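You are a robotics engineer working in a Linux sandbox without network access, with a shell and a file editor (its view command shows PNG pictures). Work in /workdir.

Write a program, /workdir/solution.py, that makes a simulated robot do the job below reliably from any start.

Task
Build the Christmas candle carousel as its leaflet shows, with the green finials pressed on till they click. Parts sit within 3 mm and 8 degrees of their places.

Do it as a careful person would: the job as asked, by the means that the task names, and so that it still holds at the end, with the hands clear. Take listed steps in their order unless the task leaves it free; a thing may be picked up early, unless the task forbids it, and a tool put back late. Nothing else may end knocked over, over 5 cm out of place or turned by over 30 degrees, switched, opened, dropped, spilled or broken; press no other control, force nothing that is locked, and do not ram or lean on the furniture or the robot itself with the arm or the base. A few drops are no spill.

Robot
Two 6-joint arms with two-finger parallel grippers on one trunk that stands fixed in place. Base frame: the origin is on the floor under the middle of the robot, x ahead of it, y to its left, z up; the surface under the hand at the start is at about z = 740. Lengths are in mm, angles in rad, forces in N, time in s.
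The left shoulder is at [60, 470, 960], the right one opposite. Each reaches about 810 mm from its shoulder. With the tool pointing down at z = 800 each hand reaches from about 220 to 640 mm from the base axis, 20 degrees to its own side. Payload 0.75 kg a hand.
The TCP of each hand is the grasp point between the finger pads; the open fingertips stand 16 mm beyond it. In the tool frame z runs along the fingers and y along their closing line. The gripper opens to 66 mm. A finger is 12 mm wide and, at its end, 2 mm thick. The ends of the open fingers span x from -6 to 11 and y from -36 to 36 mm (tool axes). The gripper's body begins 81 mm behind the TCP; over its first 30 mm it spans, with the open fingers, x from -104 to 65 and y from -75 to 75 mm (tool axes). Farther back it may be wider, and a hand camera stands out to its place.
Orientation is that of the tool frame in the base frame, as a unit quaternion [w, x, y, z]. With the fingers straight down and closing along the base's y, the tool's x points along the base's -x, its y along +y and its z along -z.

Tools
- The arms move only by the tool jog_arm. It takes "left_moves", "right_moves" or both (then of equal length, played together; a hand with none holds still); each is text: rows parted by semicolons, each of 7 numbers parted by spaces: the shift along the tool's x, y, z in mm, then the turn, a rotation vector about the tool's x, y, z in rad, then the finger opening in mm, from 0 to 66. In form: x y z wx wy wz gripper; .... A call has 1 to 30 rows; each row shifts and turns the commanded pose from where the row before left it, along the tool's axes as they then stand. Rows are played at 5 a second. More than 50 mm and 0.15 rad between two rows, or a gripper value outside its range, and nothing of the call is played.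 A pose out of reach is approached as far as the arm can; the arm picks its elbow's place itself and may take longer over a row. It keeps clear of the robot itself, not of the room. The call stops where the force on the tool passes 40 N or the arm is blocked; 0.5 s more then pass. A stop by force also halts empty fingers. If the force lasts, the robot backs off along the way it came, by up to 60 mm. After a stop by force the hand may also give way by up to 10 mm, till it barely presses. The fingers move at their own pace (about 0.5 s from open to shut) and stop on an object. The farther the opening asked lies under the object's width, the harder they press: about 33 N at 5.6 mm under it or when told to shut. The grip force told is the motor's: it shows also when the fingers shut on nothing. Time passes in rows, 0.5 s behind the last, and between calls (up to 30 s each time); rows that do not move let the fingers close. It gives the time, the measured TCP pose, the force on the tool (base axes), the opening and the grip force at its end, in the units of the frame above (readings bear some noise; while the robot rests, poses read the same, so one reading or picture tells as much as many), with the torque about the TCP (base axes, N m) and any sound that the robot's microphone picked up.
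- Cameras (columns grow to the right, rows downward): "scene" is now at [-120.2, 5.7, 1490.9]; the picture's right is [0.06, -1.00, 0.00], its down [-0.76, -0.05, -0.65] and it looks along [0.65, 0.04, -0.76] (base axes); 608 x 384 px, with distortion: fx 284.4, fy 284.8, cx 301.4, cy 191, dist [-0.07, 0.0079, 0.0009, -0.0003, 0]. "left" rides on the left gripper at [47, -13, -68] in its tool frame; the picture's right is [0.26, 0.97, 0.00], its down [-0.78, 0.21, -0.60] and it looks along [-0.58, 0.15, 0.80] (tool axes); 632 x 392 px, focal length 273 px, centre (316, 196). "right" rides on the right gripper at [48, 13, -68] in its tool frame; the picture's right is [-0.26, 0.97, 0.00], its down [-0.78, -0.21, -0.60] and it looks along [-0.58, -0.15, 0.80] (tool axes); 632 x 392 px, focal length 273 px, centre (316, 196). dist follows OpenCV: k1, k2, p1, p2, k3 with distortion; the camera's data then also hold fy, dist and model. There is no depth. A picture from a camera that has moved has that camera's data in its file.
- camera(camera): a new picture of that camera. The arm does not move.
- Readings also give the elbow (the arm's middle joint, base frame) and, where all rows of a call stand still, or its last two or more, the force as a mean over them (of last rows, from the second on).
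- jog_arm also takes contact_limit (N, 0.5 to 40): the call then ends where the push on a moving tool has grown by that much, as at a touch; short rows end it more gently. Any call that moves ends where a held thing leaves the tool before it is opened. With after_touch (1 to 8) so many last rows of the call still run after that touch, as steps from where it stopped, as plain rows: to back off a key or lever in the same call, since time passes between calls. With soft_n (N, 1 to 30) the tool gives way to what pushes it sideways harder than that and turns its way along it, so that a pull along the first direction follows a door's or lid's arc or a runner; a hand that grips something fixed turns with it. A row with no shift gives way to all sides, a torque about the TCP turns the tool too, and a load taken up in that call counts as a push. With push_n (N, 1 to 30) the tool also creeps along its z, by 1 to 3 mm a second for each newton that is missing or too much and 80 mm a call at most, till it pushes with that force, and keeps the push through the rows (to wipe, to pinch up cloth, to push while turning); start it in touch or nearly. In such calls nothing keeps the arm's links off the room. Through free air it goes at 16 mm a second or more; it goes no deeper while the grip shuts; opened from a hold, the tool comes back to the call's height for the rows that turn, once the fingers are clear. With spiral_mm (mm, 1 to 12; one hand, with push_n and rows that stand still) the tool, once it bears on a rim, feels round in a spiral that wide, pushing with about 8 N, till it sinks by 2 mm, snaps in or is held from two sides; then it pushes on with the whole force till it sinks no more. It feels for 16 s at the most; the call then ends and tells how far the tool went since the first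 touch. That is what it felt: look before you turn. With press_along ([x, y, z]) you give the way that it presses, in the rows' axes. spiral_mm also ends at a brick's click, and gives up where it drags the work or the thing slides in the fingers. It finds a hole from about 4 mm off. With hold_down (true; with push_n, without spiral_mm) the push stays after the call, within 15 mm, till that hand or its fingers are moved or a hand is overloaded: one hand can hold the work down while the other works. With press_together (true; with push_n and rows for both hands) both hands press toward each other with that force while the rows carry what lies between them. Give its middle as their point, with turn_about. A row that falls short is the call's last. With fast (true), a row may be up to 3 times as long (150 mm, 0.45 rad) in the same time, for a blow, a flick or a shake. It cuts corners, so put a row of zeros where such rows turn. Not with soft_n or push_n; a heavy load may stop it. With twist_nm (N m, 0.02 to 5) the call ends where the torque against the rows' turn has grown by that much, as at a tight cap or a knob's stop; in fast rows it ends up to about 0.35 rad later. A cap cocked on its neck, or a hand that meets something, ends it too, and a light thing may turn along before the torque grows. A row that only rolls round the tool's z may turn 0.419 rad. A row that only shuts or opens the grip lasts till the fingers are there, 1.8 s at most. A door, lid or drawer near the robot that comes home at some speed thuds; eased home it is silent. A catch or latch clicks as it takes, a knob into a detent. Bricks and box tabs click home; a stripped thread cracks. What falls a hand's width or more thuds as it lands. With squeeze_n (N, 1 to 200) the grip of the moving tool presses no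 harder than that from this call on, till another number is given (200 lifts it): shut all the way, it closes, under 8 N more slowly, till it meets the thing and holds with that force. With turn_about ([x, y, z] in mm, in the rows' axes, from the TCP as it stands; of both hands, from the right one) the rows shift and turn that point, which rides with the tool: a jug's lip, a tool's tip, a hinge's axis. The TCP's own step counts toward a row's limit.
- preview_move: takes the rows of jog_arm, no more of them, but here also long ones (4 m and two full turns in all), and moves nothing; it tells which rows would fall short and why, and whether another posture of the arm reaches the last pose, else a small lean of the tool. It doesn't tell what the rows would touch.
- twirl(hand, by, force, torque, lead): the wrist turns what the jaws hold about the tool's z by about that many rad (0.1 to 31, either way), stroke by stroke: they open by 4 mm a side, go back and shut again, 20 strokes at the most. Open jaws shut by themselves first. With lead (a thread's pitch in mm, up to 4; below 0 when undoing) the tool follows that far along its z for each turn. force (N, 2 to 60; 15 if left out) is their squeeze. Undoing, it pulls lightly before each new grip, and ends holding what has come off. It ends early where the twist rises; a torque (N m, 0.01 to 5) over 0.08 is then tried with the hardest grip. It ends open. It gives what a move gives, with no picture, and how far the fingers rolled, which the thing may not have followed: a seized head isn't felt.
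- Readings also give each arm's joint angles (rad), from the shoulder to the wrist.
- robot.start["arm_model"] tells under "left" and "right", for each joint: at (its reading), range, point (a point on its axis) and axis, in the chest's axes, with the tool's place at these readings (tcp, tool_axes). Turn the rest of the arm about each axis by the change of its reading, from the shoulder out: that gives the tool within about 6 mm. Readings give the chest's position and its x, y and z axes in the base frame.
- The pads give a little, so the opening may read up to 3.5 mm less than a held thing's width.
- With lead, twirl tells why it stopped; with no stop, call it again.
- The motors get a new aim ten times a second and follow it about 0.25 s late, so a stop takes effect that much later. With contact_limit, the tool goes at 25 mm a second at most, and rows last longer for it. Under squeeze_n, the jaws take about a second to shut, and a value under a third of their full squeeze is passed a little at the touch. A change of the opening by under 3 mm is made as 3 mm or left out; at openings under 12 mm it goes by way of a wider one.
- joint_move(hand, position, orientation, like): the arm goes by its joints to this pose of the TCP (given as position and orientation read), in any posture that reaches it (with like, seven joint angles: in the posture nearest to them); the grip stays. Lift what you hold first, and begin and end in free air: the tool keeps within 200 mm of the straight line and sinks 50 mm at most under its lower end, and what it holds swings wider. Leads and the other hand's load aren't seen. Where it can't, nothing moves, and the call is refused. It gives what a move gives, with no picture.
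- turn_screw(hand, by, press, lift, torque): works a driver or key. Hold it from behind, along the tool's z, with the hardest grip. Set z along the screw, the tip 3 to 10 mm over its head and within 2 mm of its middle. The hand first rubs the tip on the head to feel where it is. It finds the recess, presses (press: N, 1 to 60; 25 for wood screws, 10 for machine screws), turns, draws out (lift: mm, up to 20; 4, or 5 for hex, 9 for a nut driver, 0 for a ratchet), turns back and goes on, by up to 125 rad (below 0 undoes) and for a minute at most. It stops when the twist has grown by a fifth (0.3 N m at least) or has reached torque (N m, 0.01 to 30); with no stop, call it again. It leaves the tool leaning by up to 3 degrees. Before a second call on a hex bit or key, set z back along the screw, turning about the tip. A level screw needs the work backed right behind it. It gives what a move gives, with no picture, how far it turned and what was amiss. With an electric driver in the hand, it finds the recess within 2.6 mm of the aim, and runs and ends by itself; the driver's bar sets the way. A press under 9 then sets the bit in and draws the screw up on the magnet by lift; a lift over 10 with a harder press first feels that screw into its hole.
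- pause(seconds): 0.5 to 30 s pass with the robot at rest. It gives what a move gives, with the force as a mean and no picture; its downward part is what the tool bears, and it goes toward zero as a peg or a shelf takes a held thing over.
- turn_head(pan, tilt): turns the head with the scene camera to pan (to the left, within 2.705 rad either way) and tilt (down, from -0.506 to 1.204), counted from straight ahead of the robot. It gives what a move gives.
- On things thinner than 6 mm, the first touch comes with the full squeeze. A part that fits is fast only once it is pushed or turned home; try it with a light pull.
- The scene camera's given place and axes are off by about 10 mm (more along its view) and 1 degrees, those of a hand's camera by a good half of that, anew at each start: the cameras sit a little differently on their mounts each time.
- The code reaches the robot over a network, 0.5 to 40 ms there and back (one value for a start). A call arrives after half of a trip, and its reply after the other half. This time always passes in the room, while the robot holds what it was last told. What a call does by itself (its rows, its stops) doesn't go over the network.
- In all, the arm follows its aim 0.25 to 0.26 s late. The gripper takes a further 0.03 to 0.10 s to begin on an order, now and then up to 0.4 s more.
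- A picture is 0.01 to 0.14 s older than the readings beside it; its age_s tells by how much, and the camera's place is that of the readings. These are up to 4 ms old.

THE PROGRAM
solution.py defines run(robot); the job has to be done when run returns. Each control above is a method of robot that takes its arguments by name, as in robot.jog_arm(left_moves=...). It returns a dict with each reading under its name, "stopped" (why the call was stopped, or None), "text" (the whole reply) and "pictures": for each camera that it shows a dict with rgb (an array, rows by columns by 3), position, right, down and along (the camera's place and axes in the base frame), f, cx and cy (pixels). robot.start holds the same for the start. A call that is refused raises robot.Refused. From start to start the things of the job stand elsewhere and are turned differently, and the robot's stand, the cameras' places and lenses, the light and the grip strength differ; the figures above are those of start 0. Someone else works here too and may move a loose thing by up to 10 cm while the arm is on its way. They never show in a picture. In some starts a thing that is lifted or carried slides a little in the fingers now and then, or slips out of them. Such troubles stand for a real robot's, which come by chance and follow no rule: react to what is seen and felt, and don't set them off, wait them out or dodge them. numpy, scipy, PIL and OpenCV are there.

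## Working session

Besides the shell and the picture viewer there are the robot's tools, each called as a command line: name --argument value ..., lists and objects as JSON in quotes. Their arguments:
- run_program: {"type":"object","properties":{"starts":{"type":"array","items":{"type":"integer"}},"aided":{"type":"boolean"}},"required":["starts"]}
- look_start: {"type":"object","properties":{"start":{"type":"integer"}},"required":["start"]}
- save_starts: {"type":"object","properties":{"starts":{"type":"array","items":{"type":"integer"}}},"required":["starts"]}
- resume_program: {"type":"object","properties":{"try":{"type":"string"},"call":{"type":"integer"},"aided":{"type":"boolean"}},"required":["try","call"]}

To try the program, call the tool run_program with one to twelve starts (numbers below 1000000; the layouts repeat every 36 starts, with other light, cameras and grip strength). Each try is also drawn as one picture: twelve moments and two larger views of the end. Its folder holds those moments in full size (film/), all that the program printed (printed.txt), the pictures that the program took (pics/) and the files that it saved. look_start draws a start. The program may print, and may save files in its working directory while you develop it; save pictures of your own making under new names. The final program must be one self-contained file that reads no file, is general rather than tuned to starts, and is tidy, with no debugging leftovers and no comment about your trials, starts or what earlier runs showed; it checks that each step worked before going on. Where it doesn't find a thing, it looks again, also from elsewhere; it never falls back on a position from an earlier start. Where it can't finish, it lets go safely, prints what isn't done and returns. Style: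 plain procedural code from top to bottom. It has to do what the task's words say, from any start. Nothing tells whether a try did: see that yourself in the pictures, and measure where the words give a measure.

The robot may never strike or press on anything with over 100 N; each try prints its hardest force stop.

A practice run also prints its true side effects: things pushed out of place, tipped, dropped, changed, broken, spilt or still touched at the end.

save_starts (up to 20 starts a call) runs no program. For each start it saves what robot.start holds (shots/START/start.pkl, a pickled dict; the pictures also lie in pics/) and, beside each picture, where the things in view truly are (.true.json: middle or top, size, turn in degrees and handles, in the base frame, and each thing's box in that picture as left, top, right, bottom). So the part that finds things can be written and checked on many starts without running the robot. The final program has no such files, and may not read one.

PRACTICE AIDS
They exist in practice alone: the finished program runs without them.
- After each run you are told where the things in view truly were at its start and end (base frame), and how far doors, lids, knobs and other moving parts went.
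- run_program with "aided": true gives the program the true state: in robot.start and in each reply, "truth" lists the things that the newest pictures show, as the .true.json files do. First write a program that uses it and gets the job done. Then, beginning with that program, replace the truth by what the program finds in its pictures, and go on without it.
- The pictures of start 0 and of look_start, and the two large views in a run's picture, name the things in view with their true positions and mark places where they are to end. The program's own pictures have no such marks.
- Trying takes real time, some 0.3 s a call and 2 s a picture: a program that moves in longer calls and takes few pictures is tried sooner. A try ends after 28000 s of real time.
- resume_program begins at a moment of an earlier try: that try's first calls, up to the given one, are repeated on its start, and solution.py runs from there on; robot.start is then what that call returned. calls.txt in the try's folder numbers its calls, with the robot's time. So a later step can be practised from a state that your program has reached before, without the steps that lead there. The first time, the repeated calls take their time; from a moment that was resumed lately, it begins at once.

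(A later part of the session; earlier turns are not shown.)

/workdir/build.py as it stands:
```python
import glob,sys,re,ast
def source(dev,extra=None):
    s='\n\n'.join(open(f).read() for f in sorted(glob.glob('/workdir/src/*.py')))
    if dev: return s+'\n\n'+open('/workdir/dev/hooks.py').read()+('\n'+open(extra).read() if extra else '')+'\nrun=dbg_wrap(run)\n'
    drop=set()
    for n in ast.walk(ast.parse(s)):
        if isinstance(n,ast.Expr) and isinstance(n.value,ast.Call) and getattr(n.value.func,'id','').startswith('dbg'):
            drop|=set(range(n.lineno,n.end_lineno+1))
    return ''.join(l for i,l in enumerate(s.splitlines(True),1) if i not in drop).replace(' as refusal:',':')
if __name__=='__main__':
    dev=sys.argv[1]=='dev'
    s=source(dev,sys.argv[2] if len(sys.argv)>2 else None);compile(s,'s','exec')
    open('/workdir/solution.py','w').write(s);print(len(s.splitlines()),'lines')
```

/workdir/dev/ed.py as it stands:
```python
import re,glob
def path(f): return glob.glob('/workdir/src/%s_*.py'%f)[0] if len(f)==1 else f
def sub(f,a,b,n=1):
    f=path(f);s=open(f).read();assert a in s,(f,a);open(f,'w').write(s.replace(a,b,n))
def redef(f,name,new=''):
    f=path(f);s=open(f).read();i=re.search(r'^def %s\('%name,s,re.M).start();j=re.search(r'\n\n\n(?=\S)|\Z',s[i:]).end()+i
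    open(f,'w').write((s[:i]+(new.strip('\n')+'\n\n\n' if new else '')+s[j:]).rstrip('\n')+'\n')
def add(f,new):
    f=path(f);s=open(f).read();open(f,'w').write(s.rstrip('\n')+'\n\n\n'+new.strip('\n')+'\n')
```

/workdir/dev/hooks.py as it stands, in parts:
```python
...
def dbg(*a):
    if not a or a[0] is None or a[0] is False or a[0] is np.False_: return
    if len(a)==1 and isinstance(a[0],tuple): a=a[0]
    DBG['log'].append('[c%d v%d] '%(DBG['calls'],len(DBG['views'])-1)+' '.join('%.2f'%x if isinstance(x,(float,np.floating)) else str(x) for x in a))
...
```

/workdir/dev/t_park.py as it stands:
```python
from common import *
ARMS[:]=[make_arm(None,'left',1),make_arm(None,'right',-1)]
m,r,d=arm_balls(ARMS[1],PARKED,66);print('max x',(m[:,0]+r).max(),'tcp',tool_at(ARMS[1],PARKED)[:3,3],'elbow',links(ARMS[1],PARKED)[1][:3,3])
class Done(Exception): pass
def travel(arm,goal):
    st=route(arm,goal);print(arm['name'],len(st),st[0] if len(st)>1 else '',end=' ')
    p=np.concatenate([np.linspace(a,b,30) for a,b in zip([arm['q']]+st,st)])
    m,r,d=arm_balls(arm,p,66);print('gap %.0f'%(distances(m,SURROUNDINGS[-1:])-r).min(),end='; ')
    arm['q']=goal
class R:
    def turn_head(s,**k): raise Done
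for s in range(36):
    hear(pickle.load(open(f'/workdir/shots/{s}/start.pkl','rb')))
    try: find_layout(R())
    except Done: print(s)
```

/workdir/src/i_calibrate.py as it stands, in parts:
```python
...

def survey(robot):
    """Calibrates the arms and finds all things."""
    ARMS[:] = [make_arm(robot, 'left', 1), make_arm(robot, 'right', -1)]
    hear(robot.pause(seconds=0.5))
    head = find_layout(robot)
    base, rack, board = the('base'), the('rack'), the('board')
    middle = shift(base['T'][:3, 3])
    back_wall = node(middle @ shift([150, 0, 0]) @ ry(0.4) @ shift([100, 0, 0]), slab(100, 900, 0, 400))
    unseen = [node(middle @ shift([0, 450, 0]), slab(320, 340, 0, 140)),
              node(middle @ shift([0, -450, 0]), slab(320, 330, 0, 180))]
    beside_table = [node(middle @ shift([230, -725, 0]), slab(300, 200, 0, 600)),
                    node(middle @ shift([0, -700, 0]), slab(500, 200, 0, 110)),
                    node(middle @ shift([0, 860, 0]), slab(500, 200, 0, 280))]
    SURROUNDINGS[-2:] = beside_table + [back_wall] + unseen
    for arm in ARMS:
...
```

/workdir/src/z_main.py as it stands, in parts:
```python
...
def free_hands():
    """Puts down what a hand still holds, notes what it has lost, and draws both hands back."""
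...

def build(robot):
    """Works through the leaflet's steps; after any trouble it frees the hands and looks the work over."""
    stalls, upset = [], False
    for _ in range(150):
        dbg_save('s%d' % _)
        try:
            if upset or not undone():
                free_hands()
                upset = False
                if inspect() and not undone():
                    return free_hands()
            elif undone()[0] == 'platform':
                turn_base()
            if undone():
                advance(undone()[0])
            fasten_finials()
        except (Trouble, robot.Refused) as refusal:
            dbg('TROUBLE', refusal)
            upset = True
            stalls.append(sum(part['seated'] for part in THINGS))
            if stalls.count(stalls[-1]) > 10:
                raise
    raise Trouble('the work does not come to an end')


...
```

```bash
cd /workdir/dev && export OMP_NUM_THREADS=1 && sed -i 's/^class R:/import common;common.travel=travel\nclass R:/' t_park.py && python3 t_park.py
```

```text
max x 269.7452422697696 tcp [ 175.94 -470.   1127.53] elbow [-126.08 -470.   1202.73]
left 1  gap 744; right 2 [ 1.02 -0.85  2.    0.    1.74  1.02] gap 80; 0
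left 1  gap 718; right 2 [ 1.03 -0.85  2.    0.    1.82  1.03] gap 80; 1
left 1  gap 713; right 2 [ 1.02 -0.85  2.    0.    1.75  1.02] gap 80; 2
left 1  gap 549; right 2 [ 0.97 -0.85  2.    0.    1.67  0.97] gap 79; 3
left 1  gap 578; right 2 [ 0.92 -0.85  2.    0.    1.53  0.92] gap 77; 4
left 1  gap 682; right 2 [ 0.96 -0.85  2.    0.    1.62  0.96] gap 79; 5
left 1  gap 681; right 2 [ 1.13 -0.85  2.    0.    1.62  1.13] gap 79; 6
left 1  gap 568; right 2 [ 0.92 -0.85  2.    0.    1.53  0.92] gap 78; 7
left 1  gap 647; right 2 [ 0.94 -0.85  2.    0.    1.69  0.94] gap 80; 8
left 1  gap 737; right 2 [ 1.03 -0.85  2.   -0.    1.89  1.03] gap 80; 9
left 1  gap 607; right 3 [ 1.07 -0.14  1.    0.    1.85  1.07] gap 49; 10
left 1  gap 700; right 2 [ 0.99 -0.85  2.    0.    1.59  0.99] gap 79; 11
left 1  gap 798; right 2 [ 1.13 -0.85  2.    0.    1.6   1.13] gap 79; 12
left 1  gap 516; right 3 [ 1.07 -0.17  1.06 -0.    1.82  1.07] gap 49; 13
left 1  gap 666; right 2 [ 0.97 -0.85  2.   -0.    1.75  0.97] gap 80; 14
left 1  gap 556; right 3 [ 1.06 -0.29  1.28 -0.    1.72  1.06] gap 51; 15
left 1  gap 643; right 2 [ 1.01 -0.85  2.   -0.    1.69  1.01] gap 80; 16
left 1  gap 703; right 2 [ 1.09 -0.85  2.    0.    1.74  1.08] gap 80; 17
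left 1  gap 678; right 2 [ 0.98 -0.85  2.   -0.    1.72  0.98] gap 80; 18
left 1  gap 597; right 2 [ 0.94 -0.85  2.    0.    1.68  0.94] gap 79; 19
left 1  gap 766; right 2 [ 1.16 -0.85  2.    0.    1.83  1.16] gap 80; 20
left 1  gap 696; right 2 [ 0.98 -0.85  2.   -0.    1.55  0.98] gap 78; 21
left 1  gap 699; right 2 [ 1.01 -0.85  2.   -0.    1.7   1.01] gap 80; 22
left 1  gap 554; right 2 [ 1.08 -0.85  2.    0.    1.74  1.08] gap 80; 23
left 1  gap 768; right 2 [ 1.01 -0.85  2.    0.    1.65  1.  ] gap 79; 24
left 1  gap 635; right 2 [ 1.01 -0.85  2.   -0.    1.67  1.01] gap 79; 25
left 1  gap 708; right 2 [ 0.97 -0.85  2.   -0.    1.73  0.97] gap 80; 26
left 1  gap 720; right 2 [ 1.03 -0.85  2.    0.    1.79  1.02] gap 80; 27
left 1  gap 712; right 2 [ 1.   -0.85  2.    0.    1.65  1.  ] gap 79; 28
left 1  gap 549; right 2 [ 0.93 -0.85  2.   -0.    1.61  0.93] gap 79; 29
left 1  gap 568; right 2 [ 1.08 -0.85  2.    0.    1.81  1.08] gap 80; 30
left 1  gap 598; right 2 [ 0.99 -0.85  2.    0.    1.58  0.99] gap 78; 31
left 1  gap 611; right 2 [ 0.99 -0.85  2.   -0.    1.59  0.99] gap 79; 32
left 1  gap 617; right 2 [ 0.96 -0.85  2.   -0.    1.72  0.96] gap 80; 33
left 1  gap 580; right 2 [ 1.   -0.85  2.    0.    1.62  1.  ] gap 79; 34
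left 1  gap 787; right 2 [ 1.03 -0.85  2.    0.    1.84  1.03] gap 80; 35
```

```bash
cd /workdir/dev && export OMP_NUM_THREADS=1 && python3 - <<'E'
from ed import *
sub('z',"""        try:
            survey(robot)
        except Trouble as refusal:
            dbg('TROUBLE in survey', refusal)
            free_hands()
            survey(robot)
""","""        get_ready(robot)
""")
sub('z','''def build(robot):''','''def get_ready(robot):
    """Surveys the table; after any trouble it draws the hands back and begins anew."""
    for _ in range(3):
        try:
            return survey(robot)
        except (Trouble, robot.Refused) as refusal:
            dbg('TROUBLE in survey', refusal)
            with suppress(Trouble, robot.Refused):
                free_hands()
    return survey(robot)


def build(robot):''')
E
cd .. && python3 build.py dev && cat src/g_look.py src/h_find.py
```

```text
2299 lines
# ---------------------------------------------------------------- looking

def table_tint(view):
    """The camera's colour cast, from the grey table."""
    pixels = project(view, apply(inverse(world(view)), grid(range(260, 660, 10), range(-420, 420, 10), [TABLE_TOP])))
    colours = lookup(view['smooth'], pixels[in_sight(view, pixels)][None])[0]
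    colours = colours[colours[:, 1] > 0.5 * np.percentile(colours[:, 1], 90)]
    colours = colours / colours.mean(1, keepdims=True)
    return np.median(colours[colours[:, 2] >= np.percentile(colours[:, 2], 92) - 0.06], 0)


def look_from_head(robot):
    picture = robot.camera(camera='scene')['pictures']['scene']
    lens = np.array([[picture['f'], 0, picture['cx']], [0, picture.get('fy', picture['f']), picture['cy']], [0, 0, 1]])
    ideal = lens.copy()
    ideal[1, 1] = picture['f']
    T = shift(picture['position'])
    T[:3, :3] = Rotation.from_matrix(np.c_[picture['right'], picture['down'], picture['along']]).as_matrix()
    rgb = cv2.undistort(picture['rgb'], lens, np.array(picture.get('dist', np.zeros(5))), None, ideal)
    optics = picture['f'], (picture['cx'] - 0.5, picture['cy'] - 0.5), T
    rgb = rgb / table_tint(make_view(rgb, *optics))
    view = make_view(rgb, *optics)
    dbg_view(view, rgb, None)
    return view


def look(arm, masked=True):
    """A picture of the hand's camera. Its parent is the tool, on which a held thing then hangs too."""
    picture = arm['robot'].camera(camera=arm['name'])['pictures'][arm['name']]
    tool = node(tool_at(arm, arm['q']), finger_shape(arm['width']))
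    rgb = picture['rgb'] / arm['tint']
    view = make_view(rgb, picture['f'], (picture['cx'] - 0.5, picture['cy'] - 0.5), arm['mount'], tool)
    if arm['held'] is not None:
        arm['held']['parent'] = tool
    if masked:
        view['free'] &= ~covered_by(view, [dict(tool, shape=finger_shape(arm['width'], 0.9))], 3)
    dbg_view(view, rgb, arm)
    return view


def outlooks(arm, target, ranges, banks=(0,)):
    """Places of the hand's camera that have the target in the free middle of the picture, with joints and ranges."""
    eye = arm['mount'][:3, 3]
    spin, tilt, bank, distance, bent = grid(around(24), np.arange(-0.52, 0.95, 0.17), banks, ranges, (1, -1)).T
    poses = (shift(target) @ rz(spin) @ ry(-tilt) @ rx(bank) @ POINTING_DOWN
             @ shift(-eye - np.outer(distance, unit([0, 0, 55] - eye))))
    return apply(poses, eye), joints_for(arm, poses, bent), distance


def viewpoint(arm, target, ranges, slope, azimuth=None, others=(), ignored=(), sights=None):
    """Joint readings from which the hand's camera sees the target from one of the ranges, looking down by about this
    slope and, if given, along about one of these azimuths. The others are further things to keep clear of, and the
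    ignored ones do not count as hiding the sights."""
    eyes, q, distance = outlooks(arm, target, ranges)
    gaze = unit(target - eyes)
    cost = (strain(arm, q, steering=False) + 4 * (np.arcsin(-gaze[:, 2]) - slope) ** 2
            + np.abs(distance - ranges[0]) / 80 + 0.1 * np.abs(q - arm['q']).sum(1))
    if azimuth is not None:
        cost += 2 * (wrap(heading(gaze)[:, None] - np.ravel(azimuth)) ** 2).min(1)
    few = np.argsort(cost)[:min(400, np.isfinite(cost).sum())]
    if len(few):
        things = obstacles() + list(others) + arm_bulk(other_arm(arm))
        gap = np.min([room(arm, q[few], width, things, None, 12) for width in (arm['width'], 66)], 0)
        cost = cost[few] + np.where(gap < 7, np.inf, 0.15 * (12 - gap))
        for aim in [target] if sights is None else sights:
            line = aim + np.linspace(0.08, 0.9, 32)[:, None, None] * (eyes[few] - aim)
            cost += 0.5 * (6 - distances(line, obstacles(*ignored) + list(others), 6).min(0))
        if np.isfinite(cost.min()):
            return q[few[cost.argmin()]]
    raise Trouble('the %s hand has no view of the place' % arm['name'])


def look_at(arm, target, ranges, slope, azimuth=None, **more):
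    travel(arm, viewpoint(arm, target, ranges, slope, azimuth, **more))
    grip(arm, 66)
    return look(arm)


def view_of(target, ranges, slope, **more):
    """A view of the target from the free hand that gets there more easily."""
    for arm in sorted(ARMS, key=lambda arm: length(arm['shoulder'] - target)):
        if arm['held'] is None:
            with suppress(Trouble):
                park(other_arm(arm))
                return look_at(arm, target, ranges, slope, **more)
    raise Trouble('neither hand has a view of the place')
# ---------------------------------------------------------------- finding things

def describe(count, colour, heart, tilts=(0,), spins=(0,), depth=0, proof=0.45):
    """A kind of thing: how many there are, its main colour and the height of that colour's middle, the tilts (degrees)
    in which it may rest, the turns about its axis that look different, how deep it may stand in a hole, and how well
    pictures must bear it out."""
    return dict(count=count, colour=colour, heart=heart, tilts=np.radians(tilts), spins=np.array(spins), depth=depth,
                proof=proof)


KINDS = dict(base=describe(1, WOOD, 17, spins=around(8, np.pi / 2)),
             board=describe(1, WOOD, 18, spins=around(30, np.pi)),
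             rack=describe(1, WOOD, 18, spins=around(15, np.pi / 2)),
             leaflet=describe(1, PALE, 150, proof=0.4),
             cross=describe(1, RED, 11, spins=around(12, np.pi / 2), proof=0.4),
             rotor=describe(1, RED, 18, spins=around(5, np.pi / 4), proof=0.33),
             platform=describe(1, WOOD, 40, (0, 15, 37, 106), around(8, 2 * np.pi / 3), depth=11.5),
             pillar=describe(4, WOOD, 85, (0, 9, 50, 72, 90), depth=11.8, proof=0.7),
             candle=describe(4, CREAM, 37, (0, 15, 70, 90), depth=11.8, proof=0.58),
             singer=describe(3, RED, 14, (0, 91.5, 36, 62, 118, 145)),
             finial=describe(4, GREEN, 10, (0, 99, 50, 140, 180)))
UPRIGHT = 0.4  # a part that leans by less than this still stands in its hole
TOOL_DOUBT = np.array([0.6, 0.6, 0.6, 0.002, 0.002, 0.002])


def standing_on(kind, T, floor):
    """The pose T, raised or lowered till a thing of this kind touches the floor."""
    radius, height = SHAPES[kind]['cones'][:, 4:6].T
    return rise(floor - (height * T[2, 2] - radius * np.sin(lean(T))).min(initial=0) - T[2, 3]) @ T


def stances(kind):
    """The ways in which a thing of this kind may rest on a floor at height 0."""
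    about, found = KINDS[kind], []
    for tilt in about['tilts']:
        headings = around(int(np.sin(tilt) * (8 + SHAPES[kind]['reach'] / 2))) if tilt else about['spins']
        floors = {0, -about['depth'] * (tilt < UPRIGHT)}
        found += [standing_on(kind, rz(a) @ ry(tilt), floor) for a in headings for floor in floors]
    return np.array(found)


def every(kind):
    return [thing for thing in THINGS if thing['kind'] == kind]


def in_place(kind):
    return [part for part in every(kind) if part['seated']]


def the(kind):
    return every(kind)[0]


def make_thing(kind, T, parent=None):
    return node(T, SHAPES[kind], parent, kind=kind, seated=False, sure=False, presses=0, rescues=0)


def heart(thing):
    return apply(world(thing), [0, 0, KINDS[thing['kind']]['heart']])


def loosely(thing, sideways, upward, tilt, spin):
    """A thing with the spread of its pose, given in the room's axes, as fit wants it."""
    axes = np.kron(np.eye(2), world(thing)[:3, :3])
    return thing, axes.T @ np.diag(np.square([sideways, sideways, upward, tilt, tilt, spin])) @ axes


def backdrop():
    return SURROUNDINGS[:1] + THINGS


def skin_of(view, thing, edges, scene):
    """Points on a thing that the view should show, with their colours."""
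    T = inverse(world(view)) @ world(thing)
    pixels = project(view, apply(T, edges['local']))
    rays = sight(view, grid(*np.linspace(pixels.min(0), pixels.max(0), 16)[1:-1].T))
    depth, colour, owner = cast_all(view, scene, rays)
    return apply(inverse(T), rays[owner == 0] * depth[owner == 0, None]), colour[owner == 0]


def likeness(view, thing, scene, shifts):
    """For the thing shifted by each of these: how well its edges and how well its colours agree with the view."""
    scene = [thing] + [other for other in scene if other is not thing]
    edges = edges_of(view, thing, scene, 5.0)
    if len(edges['local']) < 6:
        return np.zeros((2, len(shifts)))
    skin, colours = skin_of(view, thing, edges, scene)
    to_camera = inverse(world(view))
    moved = (shifts @ to_camera[:3, :3].T).astype(np.float32)
    on_edge, on_skin = (project(view, apply(to_camera @ world(thing), points).astype(np.float32)[:, None] + moved)
                        for points in (edges['local'], skin))
    seen = in_sight(view, on_skin)
    agree = (seen & (value_at(view['colours'], on_skin) >> colours[:, None])).sum(0)
    return np.array([edge_scores(view, edges, on_edge), agree / (0.7 * seen.sum(0) + 0.3 * len(skin) + 1)])


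def covered_by(view, things, margin):
    """Which pixels of the view these things cover."""
    height, width = view['free'].shape
    rows, columns = np.arange(1, height, 3), np.arange(1, width, 3)
    owner = cast_all(view, things, sight(view, grid(rows, columns)[:, ::-1]))[2].reshape(len(rows), len(columns))
    covered = cv2.resize((owner >= 0).astype(np.float32), (width, height))
    return cv2.dilate(covered, np.ones((2 * margin + 1,) * 2)) > 0.5


def on_level(view, pixels, height):
    """Where the rays of these pixels meet a level plane."""
    camera = world(view)
    rays = sight(view, pixels) @ camera[:3, :3].T
    return camera[:3, 3] + rays * (height - camera[2, 3]) / np.minimum(rays[:, 2:], -1e-3)


def flat_things():
    return every('base') + every('rack') + every('board')


def floor_under(points):
    """Height of the table, board or base under the points."""
    return TABLE_TOP + BOARD * (distances(points * [1, 1, 0] + [0, 0, TABLE_TOP + 14], flat_things()) < 1)


def sunk(thing):
    """How deep a thing seems to stick in the floor under it."""
    return (standing_on(thing['kind'], world(thing), floor_under(heart(thing))) - world(thing))[2, 3]


def oddness(part):
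    """What a part's score loses if it seems to stick deep in the table, a board, the base or the surroundings."""
    T = world(part)
    return 0.25 * ((standing_on(part['kind'], T, TABLE_TOP) - T)[2, 3] > 6
                   or lean(T) < UPRIGHT and sunk(part) > KINDS[part['kind']]['depth'] + 6
                   or distances(heart(part), SURROUNDINGS[1:] + flat_things()) == 0)


def guesses(view, kind, middle, reach):
    """The poses, with their scores, in which the view is most like showing one more thing of this kind."""
    about, poses = KINDS[kind], stances(kind)
    hearts = apply(poses, [0, 0, about['heart']])
    view = dict(view, free=view['free'] & ~covered_by(view, resting(*flat_things()), 1))
    mask = (view['colours'] >> about['colour']) & view['free']
    mask = cv2.morphologyEx(cv2.morphologyEx(mask, cv2.MORPH_OPEN, np.ones((3, 3))), cv2.MORPH_CLOSE, np.ones((13, 13)))
    pixels = np.argwhere(mask[::2, ::2])[:, ::-1] * 2
    tile = pixels // 60 @ [1, 100]
    found = []
    for floor in (TABLE_TOP, TABLE_TOP + BOARD) if kind in STEPS else (TABLE_TOP,):
        places = on_level(view, pixels, floor + np.median(hearts[:, 2]))
        inside = (np.abs(places[:, :2] - middle) < reach).all(1)
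        for number in np.unique(tile[inside & (floor_under(places) == floor)]):
            for stance, to_heart in zip(poses, hearts):
                feet = on_level(view, pixels[inside & (tile == number)], floor + to_heart[2]) - to_heart
                thing = make_thing(kind, shift(feet.mean(0)) @ stance)
                edges, colours = likeness(view, thing, SURROUNDINGS[:1] + flat_things(), feet - feet.mean(0))
                score = edges * colours ** 2
                found.append((score.max(), shift(feet[score.argmax()]) @ stance))
    return sorted(found, key=lambda guess: -guess[0])[:60]


def seek(view, thing, sideways, upward=0, spins=(0,)):
    """The pose near a thing's own at which the view is most like showing it."""
    T = world(thing)
    step = max(2 * length(T[:3, 3] - world(view)[:3, 3]) / view['f'], sideways / 14)
    across = np.arange(-sideways, sideways + step / 2, step)
    shifts = grid(across, across, np.linspace(-upward, upward, 2 * int(upward / step / 2) + 1))
    best, best_score = T, 0
    for spin in spins:
        trial = node(shift(T[:3, 3]) @ rz(spin) @ shift(-T[:3, 3]) @ T, thing['shape'])
        edges, colours = likeness(view, trial, [other for other in backdrop() if other is not thing], shifts)
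        score = edges * colours ** 2 * (1 - 0.1 * (length(shifts) / sideways) ** 2)
        if score.max() > best_score:
            best, best_score = shift(shifts[score.argmax()]) @ trial['T'], score.max()
    return best


def support(views, thing):
    """How well, from 0 to 1, the views bear out that the thing is where it is thought to be."""
    scene = [thing] + [other for other in backdrop() if other is not thing]
    total, weights = 0.0, 0.2
    for view in views:
        edges = edges_of(view, thing, scene)
        if len(edges['local']):
            pixels = project(view, apply(inverse(world(view)) @ world(thing), edges['local']))
            offset, distinct = find_edges(view, edges, pixels, 3)
            hits = np.average(np.minimum(1.5 * distinct, 1) * np.clip(2 - np.abs(offset), 0, 1),
                              weights=np.where(edges['crease'], 0.2, 1))
            weight = min(len(pixels) / 60, 2)
            total += weight * hits * min(1.15 * likeness(view, thing, scene, np.zeros((1, 3)))[1, 0], 1)
            weights += weight
    return total / weights


def best_views(views, thing, count):
    scene = [thing] + [other for other in backdrop() if other is not thing]
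    return sorted(views, key=lambda view: -len(edges_of(view, thing, scene, 5.0)['local']))[:count]


def refine(views, thing):
    """Fits a resting thing to the views that show it best, and returns how well they bear it out."""
    tilt = 0.003 if thing['kind'] not in STEPS else 0.02 if lean(world(thing)) < 0.05 else 0.15
    views = best_views(views, thing, 5)
    fit(views[:4], [thing], [loosely(thing, 6, 1 + 15 * tilt, tilt, 0.3)], backdrop(), (6, 4, 3, 2))
    return support(views, thing)


def track(views, thing, reach, spins=(0,)):
    """Looks for a known thing within reach of its place; tells whether it is there, and then notes its pose."""
    start = thing['T']
    trials = [(min(KINDS[thing['kind']]['proof'] - 0.05, 0.42), start)]
    for view in best_views(views, thing, 2):
        hang(thing, thing['parent'], seek(view, thing, reach, 0, spins))
        trials.append((refine(views, thing), thing['T']))
        thing['T'] = start
    thing['T'] = max(trials, key=lambda trial: trial[0])[1]
    dbg('track', thing['kind'], [round(t[0], 2) for t in trials[1:]], heart(thing), 'by', thing['T'][:3, 3] - start[:3, 3])
    return thing['T'] is not start


def missing(kind):
    return KINDS[kind]['count'] - len(every(kind))


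def candidates(view, views, kind, middle, reach):
    """Things of a kind that this view may show, the one that all the views bear out best first."""
    found = []
    for score, T in guesses(view, kind, middle, reach):
        thing = make_thing(kind, T)
        if score > 0.17 and len(found) < 20 and sum(length(heart(thing) - heart(other)) < 20 for _, other in found) < 7:
            refine([view], thing)
            found.append((refine(views, thing) - oddness(thing), thing))
    return sorted(found, key=lambda entry: -entry[0])


def table_area():
    """The middle and the half lengths of the table's part on which things may lie."""
    return the('base')['home']['T'][:2, 3] + [0, 70], np.array([230, 520])


def spot(view, views, kind):
    """Adds the missing things of a kind that this view shows; returns the best of the doubtful ones, if any."""
    taken, doubtful = [], []
    for score, thing in candidates(view, views, kind, *table_area()):
        ray = unit(apply(inverse(world(view)), [heart(thing)]))
        if missing(kind) and distances(heart(thing), resting()) > 2 and cast_all(view, taken, ray)[2] < 0:
            dbg(score > 0.3 and ('spot', kind, heart(thing).round(), np.degrees(lean(thing['T'])).round(), score))
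            if score > KINDS[kind]['proof']:
                taken.append(thing)
                THINGS.append(thing)
            elif score > max(0.6 * KINDS[kind]['proof'], 0.28):
                doubtful.append(dict(thing, promise=score))
    return doubtful[:1]


def stock_rack(views):
    """Adds the pillars and candles in the rack's holes, whichever way round the rack lies."""
    stocks = [[make_thing(kind, rz(a) @ shift([x, y, BOARD - KINDS[kind]['depth']]), the('rack'))
               for kind, x in (('pillar', 81), ('candle', 27)) for y in (-81, -27, 27, 81)] for a in around(4)]
    THINGS.extend(max(stocks, key=lambda stock: sum(support(views, thing) for thing in stock)))


def look_closely(part):
    """Looks at a part from two sides, and keeps it among the things only if it is there. Returns the views."""
    kind, middle, views, azimuth = part['kind'], heart(part), [], None
    for slope in (1.2, 0.7):
        with suppress(Trouble):
            views.append(view_of(middle, (150, 190, 240, 300), slope, azimuth=azimuth, ignored=[part]))
            azimuth = heading(middle - world(views[0])[:3, 3]) + np.array([-1.4, 1.4])
    score = refine(views, part) - oddness(part) if track(views, part, 15) else 0
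    proof = KINDS[kind]['proof'] - 0.05
    needed = 0 if among(part, THINGS) and lean(world(part)) < UPRIGHT else proof
    THINGS[:] = [thing for thing in THINGS if thing is not part]
    for view in views if score < 0.75 or kind == 'finial' else []:
        for better, other in candidates(view, views, kind, middle[:2], 35)[:1]:
            if better > max(score, proof):
                score = better
                hang(part, None, other['T'])
    dbg('examine', kind, heart(part), np.degrees(lean(world(part))), score, 'moved', heart(part) - middle)
    dbg_draw('examine', views, [part])
    if score > needed:
        part['sure'] = True
        THINGS.append(part)
    return views


def hunt(kinds, middle, views):
    """Looks the table over, first round the middle, till no thing of these kinds is missing."""
    cells = grid(*(np.arange(place - half + 20, place + half - 10, 20) for place, half in zip(*table_area())), [0])
    cells[:, 2] = floor_under(cells) + 10
    unseen = 0.01 + np.exp(-(length(cells[:, :2] - middle[:2]) / 150) ** 2)
    nearness = np.exp(-(length(cells[:, None] - cells) / 50) ** 2)
    used, doubtful, tried = 0, [], []
    for number in range(20):
        for view in views[used:]:
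            for kind in filter(missing, kinds):
                doubtful += spot(view, views, kind)
            points = apply(inverse(world(view)), cells)
            shown = in_sight(view, project(view, points)) & (cast_all(view, THINGS, unit(points))[0] > length(points))
            unseen *= 1 - shown * np.minimum(0.8, (200 / length(points)) ** 2)
        if not any(map(missing, kinds)):
            return
        used = len(views)
        doubtful = [part for part in doubtful
                    if missing(part['kind']) and distances(heart(part), resting() + tried) > 5]
        if doubtful and number % 2 == 0:
            doubtful.sort(key=lambda part: part['promise'] - length(heart(part) - middle) / 1500)
            tried.append(doubtful.pop())
            views += look_closely(tried[-1])
        else:
            best = np.argmax(nearness @ unseen * np.sqrt(unseen))
            sights = cells[np.argsort(-nearness[best] * unseen)[:3]]
            unseen *= 1 - 0.4 * nearness[best]
            with suppress(Trouble):
                views.append(view_of(cells[best], (200, 240, 290, 340), (1.3, 0.9)[number % 2], sights=sights))
    raise Trouble('not to be found: ' + ', '.join(filter(missing, kinds)))


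def examine(part):
    """Makes sure of where a part is."""
    hunt([part['kind']], heart(part), look_closely(part))


def find_cloth(views):
    """Adds to the surroundings the space that looks yellow from all sides."""
    cells = grid(range(260, 760, 16), range(-560, 860, 16), TABLE_TOP + np.arange(10, 110, 10))
    seen, yellow = np.zeros((2, len(cells)))
    for view in views:
        mask = cv2.morphologyEx((view['colours'] >> YELLOW) & 1, cv2.MORPH_CLOSE, np.ones((15, 15)))
        pixels = project(view, apply(inverse(world(view)), cells))
        seen += in_sight(view, pixels)
        yellow += in_sight(view, pixels) & value_at(cv2.morphologyEx(mask, cv2.MORPH_OPEN, np.ones((11, 11))), pixels)
    solid = (yellow >= np.maximum(0.8 * seen, 3)) & (floor_under(cells) == TABLE_TOP)
    filled = cells[np.minimum.accumulate(solid.reshape(-1, 10), 1).ravel()]
    columns = {(x, y): (x, y, 0, 0, 11, TABLE_TOP, z + 5) for x, y, z in filled}
    dbg('cloth', len(columns), len(columns) and (filled.min(0), filled.max(0)))
    if columns:
        SURROUNDINGS.append(node(np.eye(4), make_shape(bulk=list(columns.values()))))
```

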